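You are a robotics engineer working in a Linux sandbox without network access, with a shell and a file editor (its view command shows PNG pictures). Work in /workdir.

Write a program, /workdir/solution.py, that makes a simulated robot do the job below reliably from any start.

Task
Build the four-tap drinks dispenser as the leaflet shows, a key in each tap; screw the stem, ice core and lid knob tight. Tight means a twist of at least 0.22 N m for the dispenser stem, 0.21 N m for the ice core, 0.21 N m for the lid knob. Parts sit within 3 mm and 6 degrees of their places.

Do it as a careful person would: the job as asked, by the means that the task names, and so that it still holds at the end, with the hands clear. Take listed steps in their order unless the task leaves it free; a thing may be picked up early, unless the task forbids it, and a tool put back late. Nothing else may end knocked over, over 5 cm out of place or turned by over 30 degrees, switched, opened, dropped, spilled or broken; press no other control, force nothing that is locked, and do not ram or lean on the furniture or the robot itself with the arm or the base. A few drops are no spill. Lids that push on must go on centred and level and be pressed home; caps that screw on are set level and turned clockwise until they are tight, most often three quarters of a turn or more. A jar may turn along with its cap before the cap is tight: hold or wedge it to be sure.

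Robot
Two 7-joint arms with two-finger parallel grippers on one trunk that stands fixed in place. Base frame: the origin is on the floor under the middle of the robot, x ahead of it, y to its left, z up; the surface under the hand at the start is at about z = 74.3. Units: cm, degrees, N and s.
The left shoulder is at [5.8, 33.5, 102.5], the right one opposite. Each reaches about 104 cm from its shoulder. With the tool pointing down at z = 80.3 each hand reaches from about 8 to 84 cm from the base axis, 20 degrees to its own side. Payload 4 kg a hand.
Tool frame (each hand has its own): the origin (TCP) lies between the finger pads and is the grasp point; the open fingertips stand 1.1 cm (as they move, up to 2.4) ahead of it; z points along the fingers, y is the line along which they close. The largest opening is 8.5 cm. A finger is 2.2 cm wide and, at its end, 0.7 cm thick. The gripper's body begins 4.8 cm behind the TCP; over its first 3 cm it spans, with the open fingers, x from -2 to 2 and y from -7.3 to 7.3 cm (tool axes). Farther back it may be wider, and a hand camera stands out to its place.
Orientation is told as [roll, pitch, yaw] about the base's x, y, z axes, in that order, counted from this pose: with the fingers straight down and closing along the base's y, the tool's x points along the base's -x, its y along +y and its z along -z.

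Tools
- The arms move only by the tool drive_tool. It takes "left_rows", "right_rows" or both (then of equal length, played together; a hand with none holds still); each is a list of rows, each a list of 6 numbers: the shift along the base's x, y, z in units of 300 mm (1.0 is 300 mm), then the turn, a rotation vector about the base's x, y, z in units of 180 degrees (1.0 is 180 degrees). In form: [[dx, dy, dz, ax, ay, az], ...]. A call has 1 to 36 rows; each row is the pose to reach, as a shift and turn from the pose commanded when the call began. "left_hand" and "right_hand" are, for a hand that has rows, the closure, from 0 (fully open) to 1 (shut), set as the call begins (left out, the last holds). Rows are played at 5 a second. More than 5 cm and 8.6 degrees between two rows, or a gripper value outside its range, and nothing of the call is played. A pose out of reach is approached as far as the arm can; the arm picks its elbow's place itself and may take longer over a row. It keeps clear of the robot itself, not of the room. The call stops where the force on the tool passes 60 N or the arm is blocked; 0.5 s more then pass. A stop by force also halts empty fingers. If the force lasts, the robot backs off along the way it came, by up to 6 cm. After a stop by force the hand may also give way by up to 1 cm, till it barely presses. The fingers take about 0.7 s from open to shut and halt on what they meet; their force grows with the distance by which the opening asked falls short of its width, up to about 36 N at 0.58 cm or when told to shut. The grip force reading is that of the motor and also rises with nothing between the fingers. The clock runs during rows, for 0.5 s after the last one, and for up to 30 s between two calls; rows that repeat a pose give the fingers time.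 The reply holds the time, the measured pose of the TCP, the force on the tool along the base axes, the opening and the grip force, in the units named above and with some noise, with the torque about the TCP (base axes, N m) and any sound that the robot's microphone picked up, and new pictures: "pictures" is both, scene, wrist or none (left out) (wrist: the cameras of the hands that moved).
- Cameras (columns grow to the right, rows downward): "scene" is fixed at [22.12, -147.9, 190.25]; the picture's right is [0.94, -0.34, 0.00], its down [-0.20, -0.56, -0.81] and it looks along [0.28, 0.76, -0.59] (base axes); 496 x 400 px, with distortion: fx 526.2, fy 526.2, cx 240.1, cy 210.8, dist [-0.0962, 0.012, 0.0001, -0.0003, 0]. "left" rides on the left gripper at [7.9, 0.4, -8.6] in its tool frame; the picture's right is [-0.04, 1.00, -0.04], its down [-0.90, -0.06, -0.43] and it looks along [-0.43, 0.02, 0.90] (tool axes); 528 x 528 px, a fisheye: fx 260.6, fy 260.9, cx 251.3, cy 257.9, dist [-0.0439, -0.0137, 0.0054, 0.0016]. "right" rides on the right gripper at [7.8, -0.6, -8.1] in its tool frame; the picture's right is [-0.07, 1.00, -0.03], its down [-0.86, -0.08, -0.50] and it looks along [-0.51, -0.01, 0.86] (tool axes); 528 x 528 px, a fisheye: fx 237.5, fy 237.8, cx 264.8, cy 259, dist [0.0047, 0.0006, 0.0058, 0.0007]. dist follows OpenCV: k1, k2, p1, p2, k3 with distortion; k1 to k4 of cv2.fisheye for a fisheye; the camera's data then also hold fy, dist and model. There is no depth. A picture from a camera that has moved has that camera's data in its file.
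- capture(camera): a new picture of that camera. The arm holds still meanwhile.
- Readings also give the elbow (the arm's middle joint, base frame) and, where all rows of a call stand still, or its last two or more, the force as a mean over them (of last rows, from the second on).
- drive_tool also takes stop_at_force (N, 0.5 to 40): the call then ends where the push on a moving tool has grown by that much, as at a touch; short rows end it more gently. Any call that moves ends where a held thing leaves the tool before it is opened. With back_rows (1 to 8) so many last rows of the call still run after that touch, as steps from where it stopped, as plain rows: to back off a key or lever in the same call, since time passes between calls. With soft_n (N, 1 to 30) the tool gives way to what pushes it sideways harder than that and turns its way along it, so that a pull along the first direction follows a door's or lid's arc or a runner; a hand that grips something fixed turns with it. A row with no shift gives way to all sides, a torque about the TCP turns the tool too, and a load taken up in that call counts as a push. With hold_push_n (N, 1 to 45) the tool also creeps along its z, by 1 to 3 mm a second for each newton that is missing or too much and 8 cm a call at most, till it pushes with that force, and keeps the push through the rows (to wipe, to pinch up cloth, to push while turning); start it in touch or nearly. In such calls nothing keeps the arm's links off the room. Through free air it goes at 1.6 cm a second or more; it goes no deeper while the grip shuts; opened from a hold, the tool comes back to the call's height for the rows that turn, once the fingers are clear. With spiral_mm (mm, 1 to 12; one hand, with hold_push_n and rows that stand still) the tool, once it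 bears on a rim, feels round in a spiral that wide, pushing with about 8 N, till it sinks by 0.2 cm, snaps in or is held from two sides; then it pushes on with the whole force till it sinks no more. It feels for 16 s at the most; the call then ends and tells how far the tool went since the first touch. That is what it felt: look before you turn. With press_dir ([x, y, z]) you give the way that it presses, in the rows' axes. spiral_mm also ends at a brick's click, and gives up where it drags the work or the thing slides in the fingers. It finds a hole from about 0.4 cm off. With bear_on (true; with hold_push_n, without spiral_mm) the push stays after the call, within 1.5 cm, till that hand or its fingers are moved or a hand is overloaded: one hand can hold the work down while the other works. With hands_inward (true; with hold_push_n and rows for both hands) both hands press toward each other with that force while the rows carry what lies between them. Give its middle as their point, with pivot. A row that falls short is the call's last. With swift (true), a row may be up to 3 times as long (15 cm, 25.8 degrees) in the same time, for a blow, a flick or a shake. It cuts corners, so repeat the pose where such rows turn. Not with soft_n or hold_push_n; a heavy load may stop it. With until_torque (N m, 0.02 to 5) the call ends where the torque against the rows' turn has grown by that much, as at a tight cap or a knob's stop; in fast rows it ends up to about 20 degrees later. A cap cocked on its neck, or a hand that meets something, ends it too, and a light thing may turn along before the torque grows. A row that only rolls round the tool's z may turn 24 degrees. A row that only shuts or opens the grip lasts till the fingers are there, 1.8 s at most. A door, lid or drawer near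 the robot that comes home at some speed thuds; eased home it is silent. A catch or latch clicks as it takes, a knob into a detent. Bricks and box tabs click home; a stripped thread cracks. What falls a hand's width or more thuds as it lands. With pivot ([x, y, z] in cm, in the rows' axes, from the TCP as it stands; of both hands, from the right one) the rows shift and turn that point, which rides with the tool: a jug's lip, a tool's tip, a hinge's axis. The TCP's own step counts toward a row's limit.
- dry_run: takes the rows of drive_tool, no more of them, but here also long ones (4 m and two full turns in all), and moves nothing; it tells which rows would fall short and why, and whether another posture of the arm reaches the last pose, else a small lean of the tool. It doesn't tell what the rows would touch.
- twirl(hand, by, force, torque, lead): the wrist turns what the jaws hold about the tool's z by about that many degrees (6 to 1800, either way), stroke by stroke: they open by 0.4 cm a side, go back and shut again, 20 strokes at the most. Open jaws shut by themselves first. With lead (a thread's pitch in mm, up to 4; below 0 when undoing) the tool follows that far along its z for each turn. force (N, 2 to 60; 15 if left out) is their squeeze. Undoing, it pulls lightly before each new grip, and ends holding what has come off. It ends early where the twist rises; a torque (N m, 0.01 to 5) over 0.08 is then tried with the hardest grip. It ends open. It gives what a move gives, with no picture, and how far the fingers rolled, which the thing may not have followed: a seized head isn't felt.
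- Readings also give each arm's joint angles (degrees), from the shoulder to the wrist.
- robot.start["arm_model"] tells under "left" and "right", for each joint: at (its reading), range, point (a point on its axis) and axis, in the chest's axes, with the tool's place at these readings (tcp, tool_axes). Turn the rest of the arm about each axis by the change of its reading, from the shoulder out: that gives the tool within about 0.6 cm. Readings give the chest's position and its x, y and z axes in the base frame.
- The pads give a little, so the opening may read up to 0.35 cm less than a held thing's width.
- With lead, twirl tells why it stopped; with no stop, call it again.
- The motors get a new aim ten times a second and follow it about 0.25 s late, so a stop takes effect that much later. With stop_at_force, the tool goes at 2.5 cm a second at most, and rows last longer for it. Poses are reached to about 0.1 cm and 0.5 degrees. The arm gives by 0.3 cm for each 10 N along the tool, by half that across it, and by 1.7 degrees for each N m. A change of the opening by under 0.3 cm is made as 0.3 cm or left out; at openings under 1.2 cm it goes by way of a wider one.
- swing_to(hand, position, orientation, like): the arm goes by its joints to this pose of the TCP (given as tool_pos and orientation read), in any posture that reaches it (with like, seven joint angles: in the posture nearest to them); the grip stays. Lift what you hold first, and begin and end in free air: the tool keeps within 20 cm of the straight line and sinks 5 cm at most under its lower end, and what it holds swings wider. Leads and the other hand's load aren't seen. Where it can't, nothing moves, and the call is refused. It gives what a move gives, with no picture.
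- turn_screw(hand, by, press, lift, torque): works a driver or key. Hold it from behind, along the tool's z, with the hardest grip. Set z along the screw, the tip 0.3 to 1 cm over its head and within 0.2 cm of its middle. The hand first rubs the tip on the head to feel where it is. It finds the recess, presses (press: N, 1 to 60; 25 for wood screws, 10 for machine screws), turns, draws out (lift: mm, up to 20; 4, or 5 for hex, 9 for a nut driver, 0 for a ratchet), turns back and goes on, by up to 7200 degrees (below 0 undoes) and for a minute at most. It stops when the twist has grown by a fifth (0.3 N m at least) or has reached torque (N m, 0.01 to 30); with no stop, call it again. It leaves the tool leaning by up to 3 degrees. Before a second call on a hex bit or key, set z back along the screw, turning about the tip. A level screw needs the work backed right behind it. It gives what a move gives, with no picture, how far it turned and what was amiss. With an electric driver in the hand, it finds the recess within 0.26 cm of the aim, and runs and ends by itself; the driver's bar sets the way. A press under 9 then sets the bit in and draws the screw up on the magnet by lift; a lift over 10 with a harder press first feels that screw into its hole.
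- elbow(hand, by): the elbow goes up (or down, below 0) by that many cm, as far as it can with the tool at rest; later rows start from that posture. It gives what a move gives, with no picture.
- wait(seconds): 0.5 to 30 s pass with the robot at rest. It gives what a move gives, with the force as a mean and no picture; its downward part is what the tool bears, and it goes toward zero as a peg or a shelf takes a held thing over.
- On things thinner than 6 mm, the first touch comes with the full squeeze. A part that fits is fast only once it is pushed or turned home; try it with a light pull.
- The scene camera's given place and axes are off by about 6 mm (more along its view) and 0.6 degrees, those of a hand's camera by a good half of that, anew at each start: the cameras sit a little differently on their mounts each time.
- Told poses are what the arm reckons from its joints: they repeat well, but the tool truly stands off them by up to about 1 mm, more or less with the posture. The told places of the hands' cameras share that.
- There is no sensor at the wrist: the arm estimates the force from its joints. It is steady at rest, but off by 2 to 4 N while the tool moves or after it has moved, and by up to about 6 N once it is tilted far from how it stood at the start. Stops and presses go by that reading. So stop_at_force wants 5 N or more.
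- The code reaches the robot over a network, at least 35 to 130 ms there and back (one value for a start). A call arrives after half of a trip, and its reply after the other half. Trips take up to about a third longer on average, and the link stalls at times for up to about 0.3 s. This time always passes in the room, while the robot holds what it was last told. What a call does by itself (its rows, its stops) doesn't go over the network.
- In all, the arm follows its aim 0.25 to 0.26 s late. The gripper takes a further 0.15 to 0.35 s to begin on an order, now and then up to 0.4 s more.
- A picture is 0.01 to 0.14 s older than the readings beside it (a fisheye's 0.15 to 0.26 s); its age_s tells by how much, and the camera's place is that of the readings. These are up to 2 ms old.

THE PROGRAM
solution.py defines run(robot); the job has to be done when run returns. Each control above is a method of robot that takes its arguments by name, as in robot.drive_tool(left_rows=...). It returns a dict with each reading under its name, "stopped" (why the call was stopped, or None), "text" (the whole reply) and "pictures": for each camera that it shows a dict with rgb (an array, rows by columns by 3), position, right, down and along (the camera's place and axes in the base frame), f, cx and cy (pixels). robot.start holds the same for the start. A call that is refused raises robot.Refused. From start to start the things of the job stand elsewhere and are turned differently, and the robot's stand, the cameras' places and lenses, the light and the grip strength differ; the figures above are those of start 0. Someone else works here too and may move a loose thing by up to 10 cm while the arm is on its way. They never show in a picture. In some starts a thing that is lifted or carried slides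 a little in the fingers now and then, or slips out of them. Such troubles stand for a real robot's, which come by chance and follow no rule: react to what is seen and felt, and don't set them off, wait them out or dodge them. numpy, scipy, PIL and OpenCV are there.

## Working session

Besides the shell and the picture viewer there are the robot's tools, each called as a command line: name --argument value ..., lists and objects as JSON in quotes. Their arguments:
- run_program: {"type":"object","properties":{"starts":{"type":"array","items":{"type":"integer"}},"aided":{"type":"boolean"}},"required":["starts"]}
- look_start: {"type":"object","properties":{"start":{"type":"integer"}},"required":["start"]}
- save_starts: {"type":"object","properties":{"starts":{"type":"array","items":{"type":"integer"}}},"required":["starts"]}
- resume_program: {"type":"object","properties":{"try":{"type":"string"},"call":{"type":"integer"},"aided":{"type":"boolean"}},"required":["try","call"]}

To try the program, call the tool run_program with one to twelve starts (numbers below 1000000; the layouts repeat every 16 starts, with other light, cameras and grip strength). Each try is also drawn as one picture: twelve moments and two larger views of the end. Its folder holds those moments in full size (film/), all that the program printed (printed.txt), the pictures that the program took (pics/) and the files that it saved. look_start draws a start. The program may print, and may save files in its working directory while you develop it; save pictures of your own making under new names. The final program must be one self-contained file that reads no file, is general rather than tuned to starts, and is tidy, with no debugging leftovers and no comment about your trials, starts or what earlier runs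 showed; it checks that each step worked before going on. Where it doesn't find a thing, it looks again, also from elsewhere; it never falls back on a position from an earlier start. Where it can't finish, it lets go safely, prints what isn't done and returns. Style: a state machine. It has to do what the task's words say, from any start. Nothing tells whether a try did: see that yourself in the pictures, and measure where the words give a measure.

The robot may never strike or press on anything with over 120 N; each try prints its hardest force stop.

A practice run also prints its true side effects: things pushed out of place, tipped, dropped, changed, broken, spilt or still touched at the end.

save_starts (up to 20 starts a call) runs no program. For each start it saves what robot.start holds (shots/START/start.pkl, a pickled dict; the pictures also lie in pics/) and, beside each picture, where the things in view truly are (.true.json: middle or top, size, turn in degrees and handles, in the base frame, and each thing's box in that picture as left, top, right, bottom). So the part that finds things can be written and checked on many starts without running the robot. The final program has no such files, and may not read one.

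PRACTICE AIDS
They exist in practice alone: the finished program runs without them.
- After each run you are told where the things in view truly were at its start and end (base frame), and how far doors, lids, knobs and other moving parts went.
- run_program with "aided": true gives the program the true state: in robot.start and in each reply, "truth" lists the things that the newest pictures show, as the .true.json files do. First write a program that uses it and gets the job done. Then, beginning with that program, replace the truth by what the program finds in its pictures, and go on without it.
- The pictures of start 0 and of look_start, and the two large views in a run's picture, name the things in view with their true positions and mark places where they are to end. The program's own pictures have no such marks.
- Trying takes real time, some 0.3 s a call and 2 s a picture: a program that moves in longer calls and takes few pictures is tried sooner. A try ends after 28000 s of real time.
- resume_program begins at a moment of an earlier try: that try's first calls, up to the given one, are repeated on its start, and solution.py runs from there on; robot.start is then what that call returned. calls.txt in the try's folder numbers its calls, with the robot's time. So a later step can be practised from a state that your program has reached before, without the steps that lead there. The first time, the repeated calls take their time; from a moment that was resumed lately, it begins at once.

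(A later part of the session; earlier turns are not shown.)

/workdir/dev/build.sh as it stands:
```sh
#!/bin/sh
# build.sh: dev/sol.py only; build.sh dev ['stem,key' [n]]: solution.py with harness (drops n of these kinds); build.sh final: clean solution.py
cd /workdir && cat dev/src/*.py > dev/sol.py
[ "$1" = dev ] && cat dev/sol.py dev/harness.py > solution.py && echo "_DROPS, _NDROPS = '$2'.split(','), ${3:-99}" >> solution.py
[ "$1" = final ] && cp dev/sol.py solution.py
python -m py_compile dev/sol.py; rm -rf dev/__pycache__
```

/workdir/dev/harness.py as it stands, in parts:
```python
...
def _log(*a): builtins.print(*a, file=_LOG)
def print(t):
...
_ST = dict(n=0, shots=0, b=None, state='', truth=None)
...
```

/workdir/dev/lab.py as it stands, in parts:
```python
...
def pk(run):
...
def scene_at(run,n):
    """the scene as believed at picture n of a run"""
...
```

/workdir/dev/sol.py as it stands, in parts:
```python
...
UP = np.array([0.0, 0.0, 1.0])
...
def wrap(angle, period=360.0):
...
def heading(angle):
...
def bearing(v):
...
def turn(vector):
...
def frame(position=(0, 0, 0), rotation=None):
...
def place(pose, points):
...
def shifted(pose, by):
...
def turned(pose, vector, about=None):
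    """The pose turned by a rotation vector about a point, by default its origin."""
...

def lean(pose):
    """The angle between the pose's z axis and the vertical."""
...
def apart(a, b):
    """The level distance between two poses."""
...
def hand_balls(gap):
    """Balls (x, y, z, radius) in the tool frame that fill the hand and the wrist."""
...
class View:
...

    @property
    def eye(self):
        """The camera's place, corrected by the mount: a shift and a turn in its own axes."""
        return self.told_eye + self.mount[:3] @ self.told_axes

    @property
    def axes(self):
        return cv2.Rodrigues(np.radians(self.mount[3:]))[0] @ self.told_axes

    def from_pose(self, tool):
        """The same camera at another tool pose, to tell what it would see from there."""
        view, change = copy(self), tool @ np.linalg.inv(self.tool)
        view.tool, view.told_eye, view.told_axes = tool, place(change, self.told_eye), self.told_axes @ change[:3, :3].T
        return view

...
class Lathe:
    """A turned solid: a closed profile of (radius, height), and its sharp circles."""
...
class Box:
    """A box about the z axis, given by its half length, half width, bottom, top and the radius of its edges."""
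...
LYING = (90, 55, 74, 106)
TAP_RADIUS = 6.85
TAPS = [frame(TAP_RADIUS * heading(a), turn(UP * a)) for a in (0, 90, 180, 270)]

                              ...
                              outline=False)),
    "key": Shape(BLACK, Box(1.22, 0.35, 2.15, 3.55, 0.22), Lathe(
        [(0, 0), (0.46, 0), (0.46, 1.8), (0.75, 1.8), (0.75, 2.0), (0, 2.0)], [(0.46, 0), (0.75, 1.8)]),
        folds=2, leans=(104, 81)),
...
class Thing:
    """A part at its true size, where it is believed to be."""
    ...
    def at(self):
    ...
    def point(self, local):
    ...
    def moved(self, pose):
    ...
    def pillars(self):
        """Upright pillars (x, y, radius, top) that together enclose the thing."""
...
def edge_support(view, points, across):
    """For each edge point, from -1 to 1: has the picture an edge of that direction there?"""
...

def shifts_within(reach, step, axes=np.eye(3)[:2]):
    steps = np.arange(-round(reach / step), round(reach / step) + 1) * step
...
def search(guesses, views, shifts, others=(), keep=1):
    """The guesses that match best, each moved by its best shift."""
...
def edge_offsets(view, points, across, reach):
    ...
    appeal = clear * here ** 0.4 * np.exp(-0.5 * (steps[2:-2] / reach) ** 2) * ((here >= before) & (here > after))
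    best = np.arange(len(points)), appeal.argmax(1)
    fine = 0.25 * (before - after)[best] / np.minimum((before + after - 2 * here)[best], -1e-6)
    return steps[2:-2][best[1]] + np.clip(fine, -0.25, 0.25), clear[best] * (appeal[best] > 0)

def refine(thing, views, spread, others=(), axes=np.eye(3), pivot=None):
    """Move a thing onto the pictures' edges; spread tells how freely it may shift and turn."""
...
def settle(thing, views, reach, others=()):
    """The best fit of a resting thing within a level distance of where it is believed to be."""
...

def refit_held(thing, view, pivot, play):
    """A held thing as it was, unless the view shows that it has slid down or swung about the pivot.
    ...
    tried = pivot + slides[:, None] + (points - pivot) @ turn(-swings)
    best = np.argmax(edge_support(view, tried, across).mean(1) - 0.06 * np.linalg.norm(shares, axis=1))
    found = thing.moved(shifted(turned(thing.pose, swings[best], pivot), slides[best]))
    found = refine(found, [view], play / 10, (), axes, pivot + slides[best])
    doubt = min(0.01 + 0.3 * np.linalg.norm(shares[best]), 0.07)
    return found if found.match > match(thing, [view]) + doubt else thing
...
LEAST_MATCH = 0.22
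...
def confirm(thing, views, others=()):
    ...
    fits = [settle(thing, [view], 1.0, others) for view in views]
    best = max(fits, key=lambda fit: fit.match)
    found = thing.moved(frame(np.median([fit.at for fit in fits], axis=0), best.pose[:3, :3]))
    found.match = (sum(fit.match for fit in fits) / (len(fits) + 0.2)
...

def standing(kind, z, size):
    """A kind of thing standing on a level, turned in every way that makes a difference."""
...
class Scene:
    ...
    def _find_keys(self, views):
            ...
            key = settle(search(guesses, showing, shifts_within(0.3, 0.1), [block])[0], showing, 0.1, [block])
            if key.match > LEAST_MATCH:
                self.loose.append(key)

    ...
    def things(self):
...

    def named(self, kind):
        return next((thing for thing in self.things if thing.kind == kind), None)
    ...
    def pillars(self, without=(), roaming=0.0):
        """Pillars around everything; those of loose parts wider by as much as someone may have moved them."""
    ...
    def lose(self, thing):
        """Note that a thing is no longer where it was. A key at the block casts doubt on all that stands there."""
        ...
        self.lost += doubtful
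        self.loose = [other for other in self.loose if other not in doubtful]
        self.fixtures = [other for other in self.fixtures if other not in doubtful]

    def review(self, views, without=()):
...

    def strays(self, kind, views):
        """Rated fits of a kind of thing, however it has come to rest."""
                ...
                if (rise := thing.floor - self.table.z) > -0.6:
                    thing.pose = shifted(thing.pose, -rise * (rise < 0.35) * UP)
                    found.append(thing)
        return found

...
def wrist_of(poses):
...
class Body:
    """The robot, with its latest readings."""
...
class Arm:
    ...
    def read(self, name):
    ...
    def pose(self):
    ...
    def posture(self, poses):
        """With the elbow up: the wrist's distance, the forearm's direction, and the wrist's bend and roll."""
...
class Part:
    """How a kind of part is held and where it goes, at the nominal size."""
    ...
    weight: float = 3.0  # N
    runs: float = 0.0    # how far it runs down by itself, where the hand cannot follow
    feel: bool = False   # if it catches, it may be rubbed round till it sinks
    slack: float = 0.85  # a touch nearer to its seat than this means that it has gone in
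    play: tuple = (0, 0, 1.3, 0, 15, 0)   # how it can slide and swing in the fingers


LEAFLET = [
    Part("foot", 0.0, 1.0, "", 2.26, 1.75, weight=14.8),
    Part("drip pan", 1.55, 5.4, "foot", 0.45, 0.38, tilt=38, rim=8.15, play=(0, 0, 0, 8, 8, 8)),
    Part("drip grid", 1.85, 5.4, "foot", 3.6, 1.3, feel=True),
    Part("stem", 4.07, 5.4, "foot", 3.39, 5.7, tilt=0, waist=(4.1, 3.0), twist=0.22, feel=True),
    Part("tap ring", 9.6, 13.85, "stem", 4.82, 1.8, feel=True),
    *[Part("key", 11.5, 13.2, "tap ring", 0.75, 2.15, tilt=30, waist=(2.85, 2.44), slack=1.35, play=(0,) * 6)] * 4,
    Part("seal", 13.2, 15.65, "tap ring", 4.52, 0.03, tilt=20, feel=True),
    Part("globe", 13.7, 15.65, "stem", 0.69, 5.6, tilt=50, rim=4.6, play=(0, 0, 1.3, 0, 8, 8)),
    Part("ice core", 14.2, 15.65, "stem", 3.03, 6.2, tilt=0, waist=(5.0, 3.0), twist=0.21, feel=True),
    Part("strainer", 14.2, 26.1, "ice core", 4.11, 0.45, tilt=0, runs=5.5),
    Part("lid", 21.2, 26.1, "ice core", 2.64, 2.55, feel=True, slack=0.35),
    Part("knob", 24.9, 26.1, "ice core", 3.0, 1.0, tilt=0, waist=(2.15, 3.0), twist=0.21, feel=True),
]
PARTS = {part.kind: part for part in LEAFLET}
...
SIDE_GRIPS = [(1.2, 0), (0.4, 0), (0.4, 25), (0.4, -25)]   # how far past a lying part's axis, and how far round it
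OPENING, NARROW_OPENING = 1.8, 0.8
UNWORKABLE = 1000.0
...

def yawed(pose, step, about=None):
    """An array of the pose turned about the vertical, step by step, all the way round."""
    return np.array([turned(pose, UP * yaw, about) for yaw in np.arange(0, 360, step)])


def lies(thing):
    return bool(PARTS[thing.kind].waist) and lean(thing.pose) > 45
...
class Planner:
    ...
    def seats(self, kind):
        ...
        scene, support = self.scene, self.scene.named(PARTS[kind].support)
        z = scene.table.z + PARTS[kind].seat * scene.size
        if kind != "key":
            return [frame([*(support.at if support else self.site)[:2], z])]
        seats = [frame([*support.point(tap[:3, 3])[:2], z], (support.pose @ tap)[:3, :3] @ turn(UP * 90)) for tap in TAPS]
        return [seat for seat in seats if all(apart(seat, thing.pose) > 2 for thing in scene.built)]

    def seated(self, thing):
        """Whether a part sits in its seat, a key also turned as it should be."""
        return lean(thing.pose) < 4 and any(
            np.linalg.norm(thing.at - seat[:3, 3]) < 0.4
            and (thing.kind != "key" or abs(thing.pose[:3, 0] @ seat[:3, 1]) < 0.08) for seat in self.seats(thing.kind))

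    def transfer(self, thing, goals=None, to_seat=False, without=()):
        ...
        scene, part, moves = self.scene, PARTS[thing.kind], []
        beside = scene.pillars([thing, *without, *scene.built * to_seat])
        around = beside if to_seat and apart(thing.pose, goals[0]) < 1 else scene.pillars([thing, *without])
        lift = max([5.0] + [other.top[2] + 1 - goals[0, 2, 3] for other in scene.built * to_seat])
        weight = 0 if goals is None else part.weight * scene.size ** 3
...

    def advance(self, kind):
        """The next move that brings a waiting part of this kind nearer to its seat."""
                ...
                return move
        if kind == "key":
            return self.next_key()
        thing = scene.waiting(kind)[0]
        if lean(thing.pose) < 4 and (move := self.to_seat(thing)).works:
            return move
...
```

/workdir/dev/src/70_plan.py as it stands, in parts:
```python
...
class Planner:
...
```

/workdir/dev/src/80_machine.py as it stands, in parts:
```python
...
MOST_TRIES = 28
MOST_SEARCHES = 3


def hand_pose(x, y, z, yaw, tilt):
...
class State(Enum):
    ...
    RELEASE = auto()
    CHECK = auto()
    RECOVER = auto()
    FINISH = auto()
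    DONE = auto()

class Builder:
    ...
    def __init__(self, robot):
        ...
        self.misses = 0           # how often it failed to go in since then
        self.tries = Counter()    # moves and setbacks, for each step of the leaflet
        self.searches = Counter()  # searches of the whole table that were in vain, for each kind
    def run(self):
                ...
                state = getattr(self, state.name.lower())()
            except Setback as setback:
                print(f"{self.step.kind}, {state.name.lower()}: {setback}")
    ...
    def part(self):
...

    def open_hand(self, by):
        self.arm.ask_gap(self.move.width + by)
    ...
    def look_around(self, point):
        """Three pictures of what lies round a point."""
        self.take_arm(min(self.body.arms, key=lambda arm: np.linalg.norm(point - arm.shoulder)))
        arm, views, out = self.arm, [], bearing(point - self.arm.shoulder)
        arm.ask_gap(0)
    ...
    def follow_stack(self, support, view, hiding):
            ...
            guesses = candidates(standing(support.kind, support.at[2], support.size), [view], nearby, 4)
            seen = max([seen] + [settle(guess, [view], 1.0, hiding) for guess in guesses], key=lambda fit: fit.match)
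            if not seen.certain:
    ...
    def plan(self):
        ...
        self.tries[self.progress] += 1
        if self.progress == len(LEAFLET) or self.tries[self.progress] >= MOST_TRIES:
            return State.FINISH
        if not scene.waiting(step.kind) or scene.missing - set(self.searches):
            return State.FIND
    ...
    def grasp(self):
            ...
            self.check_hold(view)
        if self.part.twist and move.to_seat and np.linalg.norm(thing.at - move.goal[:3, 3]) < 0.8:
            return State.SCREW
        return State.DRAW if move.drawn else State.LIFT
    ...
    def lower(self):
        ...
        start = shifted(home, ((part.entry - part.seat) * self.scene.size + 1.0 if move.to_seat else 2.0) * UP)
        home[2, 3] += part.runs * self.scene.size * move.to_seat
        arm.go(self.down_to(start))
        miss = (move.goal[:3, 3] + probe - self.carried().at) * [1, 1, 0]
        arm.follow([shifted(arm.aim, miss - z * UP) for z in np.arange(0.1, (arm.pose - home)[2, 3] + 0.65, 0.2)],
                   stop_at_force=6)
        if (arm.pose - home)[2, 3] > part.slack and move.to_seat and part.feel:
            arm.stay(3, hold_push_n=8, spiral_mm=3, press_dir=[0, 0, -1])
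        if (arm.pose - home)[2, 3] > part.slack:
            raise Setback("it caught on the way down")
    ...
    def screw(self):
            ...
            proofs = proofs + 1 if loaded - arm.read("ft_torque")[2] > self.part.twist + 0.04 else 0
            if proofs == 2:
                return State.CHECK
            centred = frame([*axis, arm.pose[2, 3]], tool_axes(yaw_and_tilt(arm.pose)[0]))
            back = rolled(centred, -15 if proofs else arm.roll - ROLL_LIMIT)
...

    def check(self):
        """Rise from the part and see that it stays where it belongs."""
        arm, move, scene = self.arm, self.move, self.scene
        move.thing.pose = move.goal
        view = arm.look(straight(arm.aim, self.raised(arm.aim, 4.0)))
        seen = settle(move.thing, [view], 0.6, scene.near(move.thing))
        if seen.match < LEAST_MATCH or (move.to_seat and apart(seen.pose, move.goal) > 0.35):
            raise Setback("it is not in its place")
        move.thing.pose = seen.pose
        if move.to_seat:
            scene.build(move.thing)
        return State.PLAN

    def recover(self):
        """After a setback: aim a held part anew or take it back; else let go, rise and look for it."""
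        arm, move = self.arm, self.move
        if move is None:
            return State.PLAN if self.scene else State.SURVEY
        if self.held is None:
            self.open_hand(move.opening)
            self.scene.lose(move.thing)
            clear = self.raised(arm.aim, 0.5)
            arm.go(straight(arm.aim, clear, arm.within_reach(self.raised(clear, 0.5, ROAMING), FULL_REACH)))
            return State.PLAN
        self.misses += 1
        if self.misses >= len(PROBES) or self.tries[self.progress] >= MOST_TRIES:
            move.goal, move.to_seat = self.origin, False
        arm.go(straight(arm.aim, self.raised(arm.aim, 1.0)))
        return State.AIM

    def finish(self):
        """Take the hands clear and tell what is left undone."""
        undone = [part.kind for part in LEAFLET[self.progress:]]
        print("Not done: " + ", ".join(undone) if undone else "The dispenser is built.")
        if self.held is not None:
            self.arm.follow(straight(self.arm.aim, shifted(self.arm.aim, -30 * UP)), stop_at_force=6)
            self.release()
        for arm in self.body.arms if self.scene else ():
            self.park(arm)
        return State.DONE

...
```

```bash
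cd /workdir/dev; cat sub.py; python - <<'E'
from sub import *
sub('30_shapes.py',('''Box(1.22, 0.35, 2.15, 3.55, 0.22), Lathe(
        [(0, 0), (0.46, 0), (0.46, 1.8), (0.75, 1.8), (0.75, 2.0), (0, 2.0)], [(0.46, 0), (0.75, 1.8)]),''','''Box(1.2, 0.33, 2.15, 3.55, 0.22), Lathe(
        [(0, 0), (0.46, 0), (0.46, 1.8), (0.72, 1.8), (0.72, 2.0), (0, 2.0)], [(0.46, 0), (0.72, 2.0)]),'''),
('TAP_RADIUS = 6.85\n','TAP_RADIUS, TAP_FLOOR = 6.85, 1.9\n'))
sub('40_fit.py',('''def refit_held(''','''def level_or_cocked(lid, view):
    """The fit of a lid as it is given, unless the view shows clearly that one side rides on the rim."""
    guesses = [lid.moved(turned(lid.pose, 4 * heading(a), lid.at + 4.3 * heading(a - 90))) for a in range(0, 360, 30)]
    level, *cocked = [refine(guess, [view], np.array([0.2, 0.2, 0.3, 1, 1, 0]))
                      for guess in [lid] + search(guesses, [view], shifts_within(0.6, 0.07), keep=3)]
    return best(cocked) if best(cocked).match > level.match + 0.05 else lid


def refit_held('''),
('''def shifts_within(''','''def best(fits):
    return max(fits, key=lambda fit: fit.match)


def shifts_within('''),
('''    best = np.arange(len(points)), appeal.argmax(1)
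    fine = 0.25 * (before - after)[best] / np.minimum((before + after - 2 * here)[best], -1e-6)
    return steps[2:-2][best[1]] + np.clip(fine, -0.25, 0.25), clear[best] * (appeal[best] > 0)''','''    peak = np.arange(len(points)), appeal.argmax(1)
    fine = 0.25 * (before - after)[peak] / np.minimum((before + after - 2 * here)[peak], -1e-6)
    return steps[2:-2][peak[1]] + np.clip(fine, -0.25, 0.25), clear[peak] * (appeal[peak] > 0)'''),
('''    best = np.argmax(edge_support(view, tried, across).mean(1) - 0.06 * np.linalg.norm(shares, axis=1))
    found = thing.moved(shifted(turned(thing.pose, swings[best], pivot), slides[best]))
    found = refine(found, [view], play / 10, (), axes, pivot + slides[best])
    doubt = min(0.01 + 0.3 * np.linalg.norm(shares[best]), 0.07)''','''    n = np.argmax(edge_support(view, tried, across).mean(1) - 0.06 * np.linalg.norm(shares, axis=1))
    found = thing.moved(shifted(turned(thing.pose, swings[n], pivot), slides[n]))
    found = refine(found, [view], play / 10, (), axes, pivot + slides[n])
    doubt = min(0.01 + 0.3 * np.linalg.norm(shares[n]), 0.07)'''))
sub('10_geometry.py',('''def lean(pose):''','''def yawed(pose, step, about=None):
    """An array of the pose turned about the vertical, step by step, all the way round."""
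    return np.array([turned(pose, UP * yaw, about) for yaw in np.arange(0, 360, step)])


def lean(pose):'''))
sub('50_find.py',('''    best = max(fits, key=lambda fit: fit.match)
    found = thing.moved(frame(np.median([fit.at for fit in fits], axis=0), best.pose[:3, :3]))''','''    found = thing.moved(frame(np.median([fit.at for fit in fits], axis=0), best(fits).pose[:3, :3]))'''),
('''def standing(kind''','''def key_in(seat, size, views, others):
    """The key that the views show at a seat, turned as it is; None if they show the tap's bore better."""
    guesses, spread = [Thing("key", pose, size) for pose in yawed(seat, 6)[:30]], np.array([0.1, 0.1, 0, 0, 0, 5])
    key = best(refine(search(guesses, [view], shifts_within(0.2, 0.07), others)[0], [view], spread, others)
               for view in views)
    tap = Thing("tap", shifted(seat, -TAP_FLOOR * size * UP), size)
    bore = best(settle(tap, [view], 0.2) for view in views)
    return key if key.match > max(bore.match, LEAST_MATCH) else None


def standing(kind'''),
('''            if key.match > LEAST_MATCH:
                self.loose.append(key)''','''            if key.certain and "key" in self.missing:
                self.loose.append(key)'''),
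('''    def named(self, kind):''','''    @property
    def key_seats(self):
        """The poses of keys that stand crosswise in the taps."""
        ring = self.named("tap ring")
        return [frame([*ring.point(tap[:3, 3])[:2], ring.at[2] + TAP_FLOOR * self.size],
                      turn(UP * bearing((ring.pose @ tap)[:3, 1]))) for tap in TAPS]

    @property
    def askew(self):
        """The built keys that do not stand crosswise, each with its seat."""
        return [(key, seat) for key in self.built if key.kind == "key" for seat in self.key_seats
                if apart(key.pose, seat) < 1 and abs(key.pose[:3, 0] @ seat[:3, 1]) > 0.075]

    def named(self, kind):'''),
('''        self.loose = [other for other in self.loose if other not in doubtful]
        self.fixtures = [other for other in self.fixtures if other not in doubtful]
''','''        for things in (self.built, self.loose, self.fixtures):
            things[:] = [other for other in things if other not in doubtful]
'''),
('''    def strays(self''','''    def review_keys(self, views):
        """See how the tap ring and the built keys are turned now, and lose the keys that have left their taps."""
        ring, keys = self.named("tap ring"), [thing for thing in self.built if thing.kind == "key"]
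        hiding = [thing for thing in self.built if thing not in keys]
        guesses = [ring.moved(pose) for pose in yawed(ring.pose, 1)[:90]]
        ring.pose = settle(search(guesses, views, shifts_within(0.2, 0.1), hiding)[0], views, 0.1, hiding).pose
        for key, seat in zip(keys, self.key_seats):
            seen = key_in(seat, self.size, views, hiding)
            key.pose = seen.pose if seen else frame([*seat[:2, 3], self.table.z])
            if not seen:
                self.lose(key)

    def strays(self'''),
('''                    thing.pose = shifted(thing.pose, -rise * (rise < 0.35) * UP)
                    found.append(thing)
        return found''','''                    thing.pose = shifted(thing.pose, -rise * (rise < (0.8 if kind == "globe" else 0.35)) * UP)
                    found.append(thing)
        known = [other.middle for other in self.things if other.kind == kind]
        return [thing for thing in found if all(np.linalg.norm(thing.middle - middle) > 2 for middle in known)]'''))
sub('70_plan.py',('''def yawed(pose, step, about=None):
    """An array of the pose turned about the vertical, step by step, all the way round."""
    return np.array([turned(pose, UP * yaw, about) for yaw in np.arange(0, 360, step)])


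''',''),
('''    runs: float = 0.0    # how far it runs down by itself, where the hand cannot follow
    feel: bool = False   # if it catches, it may be rubbed round till it sinks
    slack: float = 0.85  # a touch nearer to its seat than this means that it has gone in
''','''    rub: int = 0         # after so many misses it is rubbed round where it catches, till it sinks
    slack: float = 0.85  # a touch nearer to its seat than this means that it has gone in
    stop: float = -0.6   # how far over its seat the hand stops at the latest; it drops the rest of the way
'''),
('''LEAFLET = [
''','''NEVER = 99
LEAFLET = [
'''),
('''1.75, weight=14.8),''','''1.75, weight=14.8, rub=NEVER),'''),
('''rim=8.15, play''','''rim=8.15, rub=NEVER, play'''),
('''    *[Part("key", 11.5, 13.2, "tap ring", 0.75, 2.15, tilt=30, waist=(2.85, 2.44), slack=1.35, play=(0,) * 6)] * 4,
    Part("seal", 13.2, 15.65, "tap ring", 4.52, 0.03, tilt=20, feel=True),''','''    *[Part("key", 11.5, 13.2, "tap ring", 0.75, 2.15, tilt=30, waist=(2.85, 2.44), rub=NEVER, slack=1.35,
           play=(0,) * 6)] * 4,
    Part("seal", 13.2, 15.65, "tap ring", 4.52, 0.03, tilt=20, rub=4, slack=0.7, stop=0.3),'''),
('''rim=4.6, play''','''rim=4.6, rub=NEVER, play'''),
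('''tilt=0, runs=5.5)''','''tilt=0, rub=NEVER, slack=6.35, stop=4.9)'''),
('''21.2, 26.1, "ice core", 2.64, 2.55, feel=True, slack=0.35)''','''21.23, 26.1, "ice core", 2.64, 2.55, slack=0.18)'''),
('''"knob", 24.9,''','''"knob", 24.97,'''),
('''        z = scene.table.z + PARTS[kind].seat * scene.size
        if kind != "key":
            return [frame([*(support.at if support else self.site)[:2], z])]
        seats = [frame([*support.point(tap[:3, 3])[:2], z], (support.pose @ tap)[:3, :3] @ turn(UP * 90)) for tap in TAPS]
        return [seat for seat in seats if all(apart(seat, thing.pose) > 2 for thing in scene.built)]
''','''        if kind == "key":
            return [seat for seat in scene.key_seats if all(apart(seat, thing.pose) > 2 for thing in scene.built)]
        return [frame([*(support.at if support else self.site)[:2], scene.table.z + PARTS[kind].seat * scene.size])]
'''),
('''        """Whether a part sits in its seat, a key also turned as it should be."""
        return lean(thing.pose) < 4 and any(
            np.linalg.norm(thing.at - seat[:3, 3]) < 0.4
            and (thing.kind != "key" or abs(thing.pose[:3, 0] @ seat[:3, 1]) < 0.08) for seat in self.seats(thing.kind))
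''','''        """Whether a part sits in its seat."""
        return (lean(thing.pose) < (2.5 if thing.kind == "lid" else 4)
                and any(np.linalg.norm(thing.at - seat[:3, 3]) < 0.4 for seat in self.seats(thing.kind)))
'''),
('''        beside = scene.pillars([thing, *without, *scene.built * to_seat])
''','''        under = [other for other in scene.built if to_seat and LEAFLET.index(PARTS[other.kind]) <= LEAFLET.index(part)]
        beside = scene.pillars([thing, *without, *under])
'''),
('''for other in scene.built * to_seat])''','''for other in under])'''),
('''    def advance(self, kind):''','''    def nudges(self):
        """For each askew key within reach: an arm, its pose with the fingers' sides on the blade, and the way inward."""
        nudges, scene = [], self.scene
        for key, seat in scene.askew:
            face, inward = key.moved(seat).point([0, -0.33, 2.75]), seat[:3, 1]
            poses = np.array([pinch(face, NUDGE_GAP, bearing(-side * inward), side * tilt, -1.1 * side) @ np.eye(4)
                              for side, tilt in product((1, -1), TILTS)])
            costs = np.array([strain(arm, poses, 10.0, 0, hand_balls(NUDGE_GAP), scene.pillars([key]), scene.table.z)
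                              for arm in self.arms])
            if costs.min() < UNWORKABLE:
                nudges.append((self.arms[costs.min(1).argmin()], poses[costs.min(0).argmin()], inward))
        return nudges

    def advance(self, kind):'''),
('OPENING, NARROW_OPENING = 1.8, 0.8','OPENING, NARROW_OPENING, NUDGE_GAP = 1.8, 0.8, 0.7'))
s=open('src/70_plan.py').read().replace(', feel=True',''); open('src/70_plan.py','w').write(s)
E
python - <<'E'
import sys; sys.path.insert(0,'/workdir/dev')
from sol import *
np.set_printoptions(precision=2,suppress=True)
for yaw,tilt,ac in((0,0,1.1),(0,30,1.1),(0,-30,1.1),(180,30,-1.1)):
    p=pinch(np.zeros(3),.7,yaw,tilt,ac); print(yaw,tilt,ac,'tcp',p[:3,3],'wrist',wrist_of(p),'cam',place(p,[8,0,-9]))
E
```

```text
def sub(p,*pairs):
    p='/workdir/dev/src/'+p; s=open(p).read()
    for a,b in pairs:
        assert s.count(a)==1,(p,a,s.count(a)); s=s.replace(a,b)
    open(p,'w').write(s)
def cut(p,a,b,new):
    p='/workdir/dev/src/'+p; s=open(p).read(); i=s.index(a); j=s.index(b,i) if b else len(s)
    open(p,'w').write(s[:i]+new+s[j:])
0 0 1.1 tcp [-1.1   0.    2.44] wrist [-1.1   0.   33.44] cam [-9.1   0.   11.44]
0 30 1.1 tcp [0.27 0.   2.67] wrist [15.77  0.   29.51] cam [-2.16  0.   14.46]
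0 -30 1.1 tcp [-2.17  0.    1.57] wrist [-17.67   0.    28.41] cam [-13.6    0.     5.36]
180 30 -1.1 tcp [-2.17  0.    1.57] wrist [-17.67   0.    28.41] cam [ 0.25 -0.   13.36]
```

```bash
cd /workdir/dev; python - <<'E'
from sub import *
sub('70_plan.py',(' @ np.eye(4)\n','\n'))
sub('80_machine.py',
('''    CHECK = auto()
''','''    CHECK = auto()
    INSPECT = auto()
    SQUARE = auto()
'''),
('MOST_SEARCHES = 3\n','MOST_SEARCHES = 3\nMOST_NUDGES = 3\n'),
('''        self.tries = Counter()    #''','''        self.keys_seen = False    # whether all keys were seen in their taps after the ice core was tightened
        self.nudged = 0           # how often keys were pushed square since then
        self.tries = Counter()    #'''),
('''            except Setback as setback:''','''            except (Setback, ValueError, IndexError) as setback:'''),
('''    @property
    def step(self):
        return LEAFLET[min(self.progress, len(LEAFLET) - 1)]
''','''    @property
    def undone(self):
        """The leaflet's steps that are still to do."""
        built = Counter(PARTS[thing.kind] for thing in (self.scene.built if self.scene else ()))
        return list((Counter(LEAFLET) - built).elements())

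    @property
    def step(self):
        return (self.undone + LEAFLET[-1:])[0]
'''),
('''    def open_hand(self, by):''','''    def take_nearest_arm(self, point):
        self.take_arm(min(self.body.arms, key=lambda arm: np.linalg.norm(point - arm.shoulder)))

    def open_hand(self, by):'''),
('''        self.take_arm(min(self.body.arms, key=lambda arm: np.linalg.norm(point - arm.shoulder)))
        arm, views''','''        self.take_nearest_arm(point)
        arm, views'''),
('''max([seen] + [settle(guess, [view], 1.0, hiding) for guess in guesses], key=lambda fit: fit.match)''','''best([seen] + [settle(guess, [view], 1.0, hiding) for guess in guesses])'''),
('''        if self.progress == len(LEAFLET) or self.tries[self.progress] >= MOST_TRIES:
            return State.FINISH
''','''        if not self.undone or self.tries[self.progress] >= MOST_TRIES:
            return State.FINISH
        if step.kind == "strainer" and not self.keys_seen:
            return State.INSPECT
'''),
('''        if self.part.twist and move.to_seat and np.linalg.norm(thing.at - move.goal[:3, 3]) < 0.8:
            return State.SCREW''','''        if self.part.twist and move.to_seat and (np.abs(thing.at - move.goal[:3, 3]) < [2.3, 2.3, 1.0]).all():
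            move.goal[:2, 3] = thing.at[:2]
            return State.SCREW'''),
('''        home[2, 3] += part.runs * self.scene.size * move.to_seat
''','''        slack, stop = self.scene.size * np.array((part.slack, part.stop) if move.to_seat else (Part.slack, Part.stop))
'''),
('''(arm.pose - home)[2, 3] + 0.65, 0.2)],''','''(arm.pose - home)[2, 3] - stop, 0.2)],'''),
('''        if (arm.pose - home)[2, 3] > part.slack and move.to_seat and part.feel:''','''        if (arm.pose - home)[2, 3] > slack and move.to_seat and self.misses >= part.rub:'''),
('''        if (arm.pose - home)[2, 3] > part.slack:''','''        if (arm.pose - home)[2, 3] > slack:'''),
('''            if proofs == 2:
''','''            if proofs == 2:
                self.move.goal[:2, 3] = axis
'''),
('''        undone = [part.kind for part in LEAFLET[self.progress:]]
''','''        undone = [part.kind for part in self.undone] + ["squaring a key"] * len(self.scene.askew if self.scene else ())
'''))
cut('80_machine.py','    def check(self):','    def recover(self):','''    def check(self):
        """Rise from the part and see that it stays where it belongs."""
        arm, move, scene, thing = self.arm, self.move, self.scene, self.move.thing
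        thing.pose = move.goal
        view, others = arm.look(straight(arm.aim, self.raised(arm.aim, 4.0))), scene.near(thing)
        if thing.kind == "key" and move.to_seat:
            seen = key_in(move.goal, thing.size, [view], others)
        else:
            seen = settle(thing, [view], 0.6, others)
        if not seen or seen.match < LEAST_MATCH or (move.to_seat and apart(seen.pose, move.goal) > 0.35):
            raise Setback("it is not in its place")
        thing.pose = (level_or_cocked(seen, view) if thing.kind == "lid" and move.to_seat else seen).pose
        if move.to_seat and lean(thing.pose) < 2.5:
            scene.build(thing)
        return State.PLAN

    def inspect(self):
        """Look down on the taps from four sides, as tightening the ice core can shake the keys round or out."""
        top = self.scene.named("ice core").top
        self.take_nearest_arm(top)
        arm, out = self.arm, bearing(top - self.arm.shoulder)
        poses = [self.raised(frame(top, tool_axes(out + yaw)), 4.5) for yaw in (45, 135, 225, 315)]
        self.scene.review_keys([arm.look(self.route(arm.within_reach(pose, FULL_REACH))) for pose in poses])
        if self.nudged < MOST_NUDGES and self.planner.nudges():
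            return State.SQUARE
        self.keys_seen = self.step.kind != "key"
        return State.PLAN

    def square(self):
        """Push the blades of askew keys crosswise with the sides of the fingertips."""
        self.nudged += 1
        for arm, pose, inward in self.planner.nudges():
            self.take_arm(arm)
            arm.ask_gap(NUDGE_GAP)
            ready = shifted(pose, -1.5 * inward)
            arm.go(self.route(ready))
            arm.follow([shifted(ready, way * inward) for way in np.arange(0.1, 1.75, 0.1)], stop_at_force=6)
            arm.go(straight(arm.aim, ready) + [ready])
        return State.INSPECT

''')
E
./build.sh; cat > resume.py <<'E'
"""resume.py run n [state] [drops]: solution.py that goes on from picture n of a run; prints the call to resume from"""
from lab import *
import base64,zlib,subprocess
run=sys.argv[1].replace('_','_start'); n=int(sys.argv[2]); P=pk(run); s=P[n]; S=scene_at(run,n)
mounts={x['side']:x['mount'].tolist() for x in P}
things=[(k,p.tolist(),'b' if m and s['state']=='check' else w) for k,p,w,m in s['things']]
D=dict(things=things,size=float(s['size']),z=float(s['z']),margins=S.table.margins.round(1).tolist(),leaflet=S.leaflet.tolist(),mounts=mounts,side=s['side'])
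subprocess.run(['./build.sh','dev']+sys.argv[4:])
open('/workdir/solution.py','a').write(f'''
import base64,zlib
def run(robot):
    D=pickle.loads(zlib.decompress(base64.b64decode({base64.b64encode(zlib.compress(pickle.dumps(D)))!r})))
    robot.start.setdefault('arm_model',{{s:{{'point':[0,[5.8,y,0]]}} for s,y in(('left',33.5),('right',-33.5))}})
    _ST['rng']=np.random.default_rng({np.random.randint(999)}); _ST['drops']=list(_DROPS)
    b=Builder(robot); S=b.scene=Scene.__new__(Scene); S.size=D['size']; S.lost=[]; S.leaflet=np.array(D['leaflet'])
    S.loose,S.built,S.fixtures=([Thing(k,np.array(p),S.size) for k,p,w in D['things'] if w==c] for c in 'lbf')
    S.table=Table.__new__(Table); S.table.z=D['z']; S.table.margins=np.array(D['margins'],np.float32)
    for a in b.body.arms:
        a.mount[:]=D['mounts'][a.side]; a.ask_gap(a.gap)
        if a.side==D['side']: b.arm=a
    b.planner=Planner(S,b.body.arms); b.survey=lambda:State.{(sys.argv[3:] or ['PLAN'])[0]}
    b.run()
''')
print('resume from call',s['call'],s['state'],s['kind']); print(subprocess.run(f"grep -E '^ *{s['call']}\\b' /workdir/runs/{run}/calls.txt | cut -c1-150; grep -E ' c{s['call']} ' /workdir/runs/{run}/log.txt | cut -c1-60",shell=True,capture_output=True,text=True).stdout)
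E
python resume.py 027_19 82; grep -m1 SURVEY ../runs/027_start19/log.txt | cut -c1-150; python -c "
from lab import *
P=pk('027_start19'); print({x['side']:x['mount'] for x in P})"
```

```text
resume from call 217 check ice core
217 619.2 s drive_tool
   c217 t619.2 r 4  [65.19 -18.87 99.94] [-0.1 0.2 1.5] F[0.

SURVEY 0.972 73.75 [array([ 0.47,  0.24,  0.18,  0.37, -0.25,  0.2 ]), array([ 0.34,  0.18, -0.37, -0.11, -0.48,  0.07])] grid 0.00 ring 0.69  pan 0.6
{'left': array([ 0.47,  0.24,  0.18,  0.37, -0.25,  0.2 ]), 'right': array([ 0.34,  0.18, -0.37, -0.11, -0.48,  0.07])}
```

resume_program --try "027_start19" --call 217 --aided true

```text
start 19: the program ran to its end; ended at 890 s after 82 calls; force stops 0; side effects: none; picture: runs/036_start19/film.png
truly, at the start (base frame, cm): dispenser foot middle [72.2, -22.4, 76.4], turned -59.0 degrees; drip pan middle [85.5, -1.6, 74.5], turned -67.0 degrees; drip grid middle [76.8, -42.6, 74.9], turned -104.0 degrees; tap ring middle [66.3, 19.2, 75.5], turned -74.0 degrees; tap key middle [56.3, -37.2, 75.9], turned 65.0 degrees; tap key middle [55.7, -41.3, 75.9], turned -26.0 degrees; tap key middle [55.2, -45.5, 75.9], turned 173.0 degrees; tap key middle [54.6, -49.6, 75.9], turned 24.0 degrees; rubber seal middle [60.6, -3.7, 75.0], turned 52.0 degrees; glass globe middle [91.6, 18.7, 77.7], turned -140.0 degrees; strainer ring middle [57.8, -57.5, 74.5], turned -86.0 degrees; dispenser lid middle [74.6, -61.4, 75.6], turned -102.0 degrees; dispenser stem middle [68.9, -4.8, 79.4], turned -139.0 degrees; ice core middle [63.9, -47.6, 79.6], turned -120.0 degrees; lid knob middle [63.2, -40.1, 75.3], turned -104.0 degrees; key block middle [55.4, -43.4, 74.6], turned -98.0 degrees
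truly, at the end (base frame, cm): dispenser foot middle [65.3, -18.9, 76.4], turned -60.0 degrees; drip pan middle [65.3, -18.9, 76.0], turned -82.0 degrees; drip grid middle [65.3, -18.8, 76.6], turned -91.0 degrees; tap ring middle [65.3, -18.9, 84.9], turned -99.0 degrees; tap key middle [71.9, -19.9, 86.7], turned 91.0 degrees; tap key middle [66.3, -12.4, 86.7], turned -9.0 degrees; tap key middle [64.3, -25.4, 86.7], turned 171.0 degrees; tap key middle [58.8, -17.9, 86.7], turned 82.0 degrees; rubber seal middle [65.3, -18.9, 86.9], turned 24.0 degrees; glass globe middle [65.2, -18.9, 91.0], turned 176.0 degrees; strainer ring middle [65.2, -18.8, 88.3], turned -51.0 degrees; dispenser lid middle [65.3, -18.9, 96.2], turned -73.0 degrees; dispenser stem middle [65.3, -18.9, 83.4], turned -177.0 degrees; ice core middle [65.3, -18.9, 93.4], turned -160.0 degrees; lid knob middle [65.3, -18.9, 99.5], turned -174.0 degrees; key block middle [55.4, -43.4, 74.6], turned -98.0 degrees
Not done: squaring a key
```

```bash
cd /workdir/dev; cat >> harness.py <<'E'
_rk = Scene.review_keys
def review_keys(self, views):
    _ST['state'] = 'find'; _rk(self, views); _ST['state'] = 'inspect'; ring = self.named('tap ring'); T = _ST['truth'] or []
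    r = [t for t in T if t['name'] == 'tap ring']
    _log(f" KEYS v{[v.number for v in views]} ring {wrap(bearing(ring.pose[:3, 0]) - r[0]['yaw'], 90) if r else 0:.1f}", *[f"{bearing(k.at - ring.at):.0f}:{wrap(bearing(k.pose[:3, 0]) - bearing(ring.pose[:3, 0]), 90):.1f}/" + ''.join(f"{wrap(t['yaw'] - r[0]['yaw'], 90):.0f}" for t in T if r and t['name'] == 'tap key' and np.linalg.norm(t['centre'] - k.middle) < 1) for k in self.built if k.kind == 'key'])
Scene.review_keys = review_keys
E
grep -v '^   fit.*tap m' ../runs/036_start19/log.txt | grep -n 'stop_at_force.: 6\|PLAN\|!!\|tap ring' | cut -c1-220 | sed 's/q\[.*\] stopped in row/STOP/; s/(.*//' | head -30; python t_ky.py 036_19
```

```text
6:   fit v[0, 1, 2, 3] tap ring m0.18 d[-0.03 -0.01  0.  ] err[ 0.03 -0.02 -0.07] tilt 0
8:   c7 t656.2 r 17 {'stop_at_force': 6} [66.35 -11.03 90.11] [0.1 -0.1 -97.7] F[1.7 1.9 0.0] T[-0.17 0.04 -0.09] g0.68/0.0 q[3 62 -55 48 46 86 42]  
11:   c10 t666.6 r 17 {'stop_at_force': 6} [56.63 -17.7 89.56] [0.1 19.9 172.5] F[-4.6 -1.8 2.2] T[0.08 0.14 -0.07] g0.68/0.2 q[1 33 -32 102 45 41 -67]  
14:   c13 t676.9 r 17 {'stop_at_force': 6} [64.35 -26.87 90.07] [-0.4 -0.1 82.0] F[0.9 -4.4 0.4] T[0.21 -0.16 -0.08] g0.68/0.0 q[-2 46 -17 67 13 69 -112]  
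20:   fit v[4, 5, 6, 7] tap ring m0.22 d[-0. -0.  0.] err[ 0.03 -0.02 -0.07] tilt 0
21:PLAN strainer right [ 57.77 -57.37  73.75] -> seat [ 65.17 -18.91  87.55] tilt 0 cost 0.5
33:   c26 t725.0 r 36 {'stop_at_force': 6} [65.14 -18.72 99.21] [0.0 0.0 -150.1] F[0.1 -1.4 1.0] T[0.07 0.06 -0.07] g3.96/41.5 STOP 22 
34:!! lower strainer: Setback
42:   c30 t738.7 r 36 {'stop_at_force': 6} [65.11 -18.88 95.69] [0.0 -0.1 -150.1] F[1.5 -1.6 0.5] T[0.21 0.16 0.01] g3.96/40.5 q[0 50 -35 54 26 83 2]  
43:   c31 t739.9 r 3 {'stop_at_force': 6} [65.14 -18.87 95.13] [0.0 -0.1 -150.1] F[2.1 -2.9 -1.0] T[0.39 0.22 0.04] g3.96/40.6 q[0 50 -35 54 26 82 2]  
47:PLAN lid right [ 74.57 -61.35  73.75] -> seat [ 65.1  -18.88  94.38] tilt 20 cost 0.2
59:   c41 t765.6 r 32 {'stop_at_force': 6} [64.86 -18.88 102.07] [0.0 20.3 -165.2] F[1.3 -0.2 0.7] T[-0.18 0.14 0.11] g2.6/41.1 STOP 20 
64:PLAN knob right [ 63.12 -40.11  73.75] -> seat [ 65.24 -18.78  98.02] tilt 0 cost 1.9
76:   c52 t792.9 r 13 {'stop_at_force': 6} [65.06 -18.93 101.77] [0.0 0.5 -165.0] F[0.9 -2.5 1.1] T[0.35 0.19 -0.03] g2.96/40.4 STOP 11 
0 inspect None (-98.0, 0, [(-10, 17, 0), (-1, 10, 0), (8, -19, 0), (17, 18, 0)])
4 inspect None (-98.0, 0, [(-10, 0, 0), (-1, 10, 0), (8, 0, 0), (17, 1, 0)])
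23 check knob (-99.0, 0, [(-10, 0, 0), (-1, 10, 0), (8, 0, 0), (17, 1, 0)])
```

```bash
cd /workdir/dev; python - <<'E'
from sub import *
cut('70_plan.py','    def nudges(self):','    def advance(self, kind):','''    def nudges(self):
        """For each askew key within reach: an arm, its pose with the fingers' sides on the blade, and the way inward."""
        nudges, scene = [], self.scene
        for key, seat in scene.askew:
            face, inward = key.moved(seat).point([0, -0.33, 2.75]), seat[:3, 1]
            poses = np.array([turned(pinch(face, NUDGE_GAP, bearing(-side * inward), side * tilt, -1.1 * side),
                                     slant * inward, face)
                              for side, tilt, slant in product((1, -1), (-3, *TILTS), range(-24, 25, 8))])
            costs = np.array([strain(arm, poses, 5.0, 0, hand_balls(NUDGE_GAP), scene.pillars([key]), scene.table.z)
                              for arm in self.arms])
            if costs.min() < UNWORKABLE:
                nudges.append((self.arms[costs.min(1).argmin()], poses[costs.min(0).argmin()], inward))
        return nudges

''')
E
./build.sh; cat > t_nud.py <<'E'
from lab import *
arms=Body(FakeRobot).arms
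for d in sorted(glob.glob(f'/workdir/runs/{sys.argv[1]}_*')):
    run=os.path.basename(d); P=pk(run)
    s=next((s for s in P if s['kind']=='strainer' and sum(w=='b' for k,p,w,m in s['things'])==12),None)
    if not s: continue
    S=Scene.__new__(Scene); S.size=s['size']; S.lost=[]; S.leaflet=np.zeros((0,4)); S.table=Table.__new__(Table); S.table.z=s['z']
    S.loose,S.built,S.fixtures=([Thing(k,p,s['size']) for k,p,w,m in s['things'] if w==c] for c in 'lbf')
    for k in S.built:
        if k.kind=='key': k.pose=turned(k.pose,20*UP)
    N=Planner(S,arms).nudges()
    print(run[:3],run[9:],S.built[0].at[:2].round(),len(N),*[f"{a.side[0]}{a.posture(p)[0]:.0f}/{180-lean(p):.0f}" for a,p,i in N],end=' | ')
E
python t_nud.py '02[237]'
```

```text
022 0 [ 57. -62.] 4 r68/9 r62/0 r54/16 r62/0 | 022 1 [ 61. -13.] 4 r63/9 l58/20 r60/13 r66/9 | 022 2 [ 65. -27.] 4 r68/9 r62/0 r56/16 r64/0 | 022 3 [ 65. -23.] 4 r68/16 r64/0 r51/13 r62/0 | 022 4 [ 54. -62.] 4 r63/9 r56/0 r44/20 r64/0 | 022 5 [58. -3.] 4 r65/16 r63/9 r52/16 l63/16 | 023 10 [ 64. -17.] 4 r69/9 r64/0 r50/13 r64/0 | 023 11 [ 65. -23.] 4 r62/9 r53/13 r52/16 r66/16 | 023 12 [ 58. -53.] 4 r66/0 r60/0 r45/13 r58/0 | 023 13 [ 64. -33.] 4 r67/9 r60/0 r43/20 r63/3 | 023 14 [ 63. -14.] 4 r69/9 r65/0 r57/16 r63/0 | 023 7 [ 58. -61.] 4 r65/9 r59/0 r47/20 r62/9 | 023 9 [ 65. -29.] 4 r69/9 r64/0 r43/20 r63/0 | 027 16 [ 57. -62.] 4 r67/9 r50/13 r61/0 r64/0 | 027 18 [ 66. -27.] 4 r66/16 r49/13 r61/0 r63/8 | 027 19 [ 65. -19.] 4 r68/16 r66/0 r63/0 r50/13 | 027 20 [ 54. -62.] 4 r54/13 r66/0 r64/3 r48/20 | 027 21 [58. -3.] 4 r65/16 l63/16 r50/13 r63/9 | 027 22 [ 66. -28.] 4 r60/16 r66/0 r69/16 r63/0 | 027 23 [ 58. -61.] 4 r64/9 r49/13 r57/0 r63/9 | 027 24 [57.  2.] 4 l60/0 l63/9 l65/16 r62/9 | 027 25 [ 65. -29.] 4 r69/9 r63/3 r54/16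 r64/0 | 027 29 [ 65. -31.] 4 r52/13 r62/9 r66/9 r48/13 | 027 31 [ 65. -29.] 4 r52/13 r66/16 r61/0 r65/0 | 
```

```bash
cd /workdir/dev; python resume.py 027_23 109
```

```text
resume from call 271 check ice core
271 762.6 s drive_tool
   c271 t762.6 r 4  [57.93 -60.91 101.2] [0.0 0.1 -66.0] F[-
```

resume_program --try "027_start23" --call 271 --aided true

```text
start 23: the program ran to its end; ended at 2307 s after 368 calls; force stops 0; side effects: none; picture: runs/037_start23/film.png
truly, at the start (base frame, cm): dispenser foot middle [70.7, -12.2, 77.5], turned -86.0 degrees; drip pan middle [76.2, 5.4, 75.6], turned -79.0 degrees; drip grid middle [65.4, 23.0, 76.0], turned -98.0 degrees; tap ring middle [76.9, -29.8, 76.6], turned -59.0 degrees; tap key middle [57.3, -20.9, 77.0], turned 100.0 degrees; tap key middle [58.0, -25.1, 77.0], turned 107.0 degrees; tap key middle [58.7, -29.3, 77.0], turned -14.0 degrees; tap key middle [59.5, -33.6, 77.0], turned -63.0 degrees; rubber seal middle [58.1, -2.6, 76.1], turned 59.0 degrees; glass globe middle [84.8, 27.5, 78.9], turned -74.0 degrees; strainer ring middle [54.9, -44.5, 75.6], turned -58.0 degrees; dispenser lid middle [78.2, -46.4, 76.7], turned -92.0 degrees; dispenser stem middle [62.6, 9.7, 80.6], turned -94.0 degrees; ice core middle [65.2, -37.2, 80.8], turned -125.0 degrees; lid knob middle [65.9, -24.0, 76.3], turned -88.0 degrees; key block middle [58.4, -27.2, 75.7], turned -80.0 degrees
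truly, at the end (base frame, cm): drip pan middle [57.9, -60.8, 77.1], turned -142.0 degrees; drip grid middle [57.9, -60.8, 77.8], turned -146.0 degrees; tap ring middle [58.0, -60.9, 86.2], turned -100.0 degrees; tap key middle [52.4, -64.1, 78.7], turned -58.0 degrees; tap key middle [59.2, -54.2, 88.1], turned -11.0 degrees; tap key middle [51.3, -59.6, 88.1], turned -170.0 degrees; tap key middle [65.0, -49.8, 75.6], turned -160.0 degrees; rubber seal middle [58.0, -60.8, 88.3], turned -21.0 degrees; glass globe middle [58.0, -60.8, 92.5], turned -173.0 degrees; strainer ring middle [54.9, -44.5, 75.6], turned -58.0 degrees; dispenser lid middle [78.2, -46.4, 76.7], turned -92.0 degrees; dispenser stem middle [57.9, -60.9, 84.7], turned 121.0 degrees; ice core middle [57.9, -60.9, 94.9], turned 72.0 degrees; lid knob middle [65.9, -24.0, 76.3], turned -88.0 degrees
Not done: key, key, strainer, lid, knob,
```

```bash
cd /workdir/dev; grep -E 'KEYS|FOUND|PLAN |!!' ../runs/037_start23/log.txt | grep -v '^ FIND\|RECOVER' | cut -c1-130 | head -24; python v.py 037_23:0,1,2,3
```

```text
 KEYS v[0, 1, 2, 3] ring -0.1 79:-23.7/-26 170:23.3/23
 KEYS v[4, 5, 6, 7] ring -0.2 80:5.0/0 169:22.3/21
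 KEYS v[8, 9, 10, 11] ring -0.3 80:0.4/0 169:22.9/21
 KEYS v[12, 13, 14, 15] ring -0.3 80:0.5/-1 169:22.3/20
 FOUND v[34, 35, 36] key m0.50 lean 5 rise 0.0 err[ 0.2  25.78  0.94] tilt 103
!! plan key: Setback('no hand can get at it')
 FOUND v[55, 56, 57] key m0.42 lean 0 rise 0.0 err[ 0.98 25.99  0.91] tilt 103
!! plan key: Setback('no hand can get at it')
 FOUND v[97, 98, 99] key m0.46 lean 9 rise 0.0 err[ 0.2  26.06  0.96] tilt 103
!! plan key: Setback('no hand can get at it')
 FOUND v[130, 131, 132] key m0.50 lean 0 rise 0.0 err[ 1.55 25.64  0.91] tilt 103
!! plan key: Setback('no hand can get at it')
 FOUND v[154, 155, 156] key m0.47 lean 0 rise 0.0 err[ 0.28 25.63  0.91] tilt 103
!! plan key: Setback('no hand can get at it')
 FOUND v[193, 194, 195] key m0.60 lean 0 rise 0.0 err[ 0.82 25.6   0.91] tilt 103
!! plan key: Setback('no hand can get at it')
 FOUND v[220, 221, 222] key m0.54 lean 8 rise 0.0 err[ 0.17 25.67  0.96] tilt 103
!! plan key: Setback('no hand can get at it')
 FOUND v[250, 251, 252] key m0.44 lean 5 rise 0.0 err[ 1.42 25.85  0.95] tilt 103
!! plan key: Setback('no hand can get at it')
 FOUND v[280, 281, 282] key m0.42 lean 0 rise 0.0 err[ 1.73 25.79  0.91] tilt 103
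!! plan key: Setback('no hand can get at it')
```

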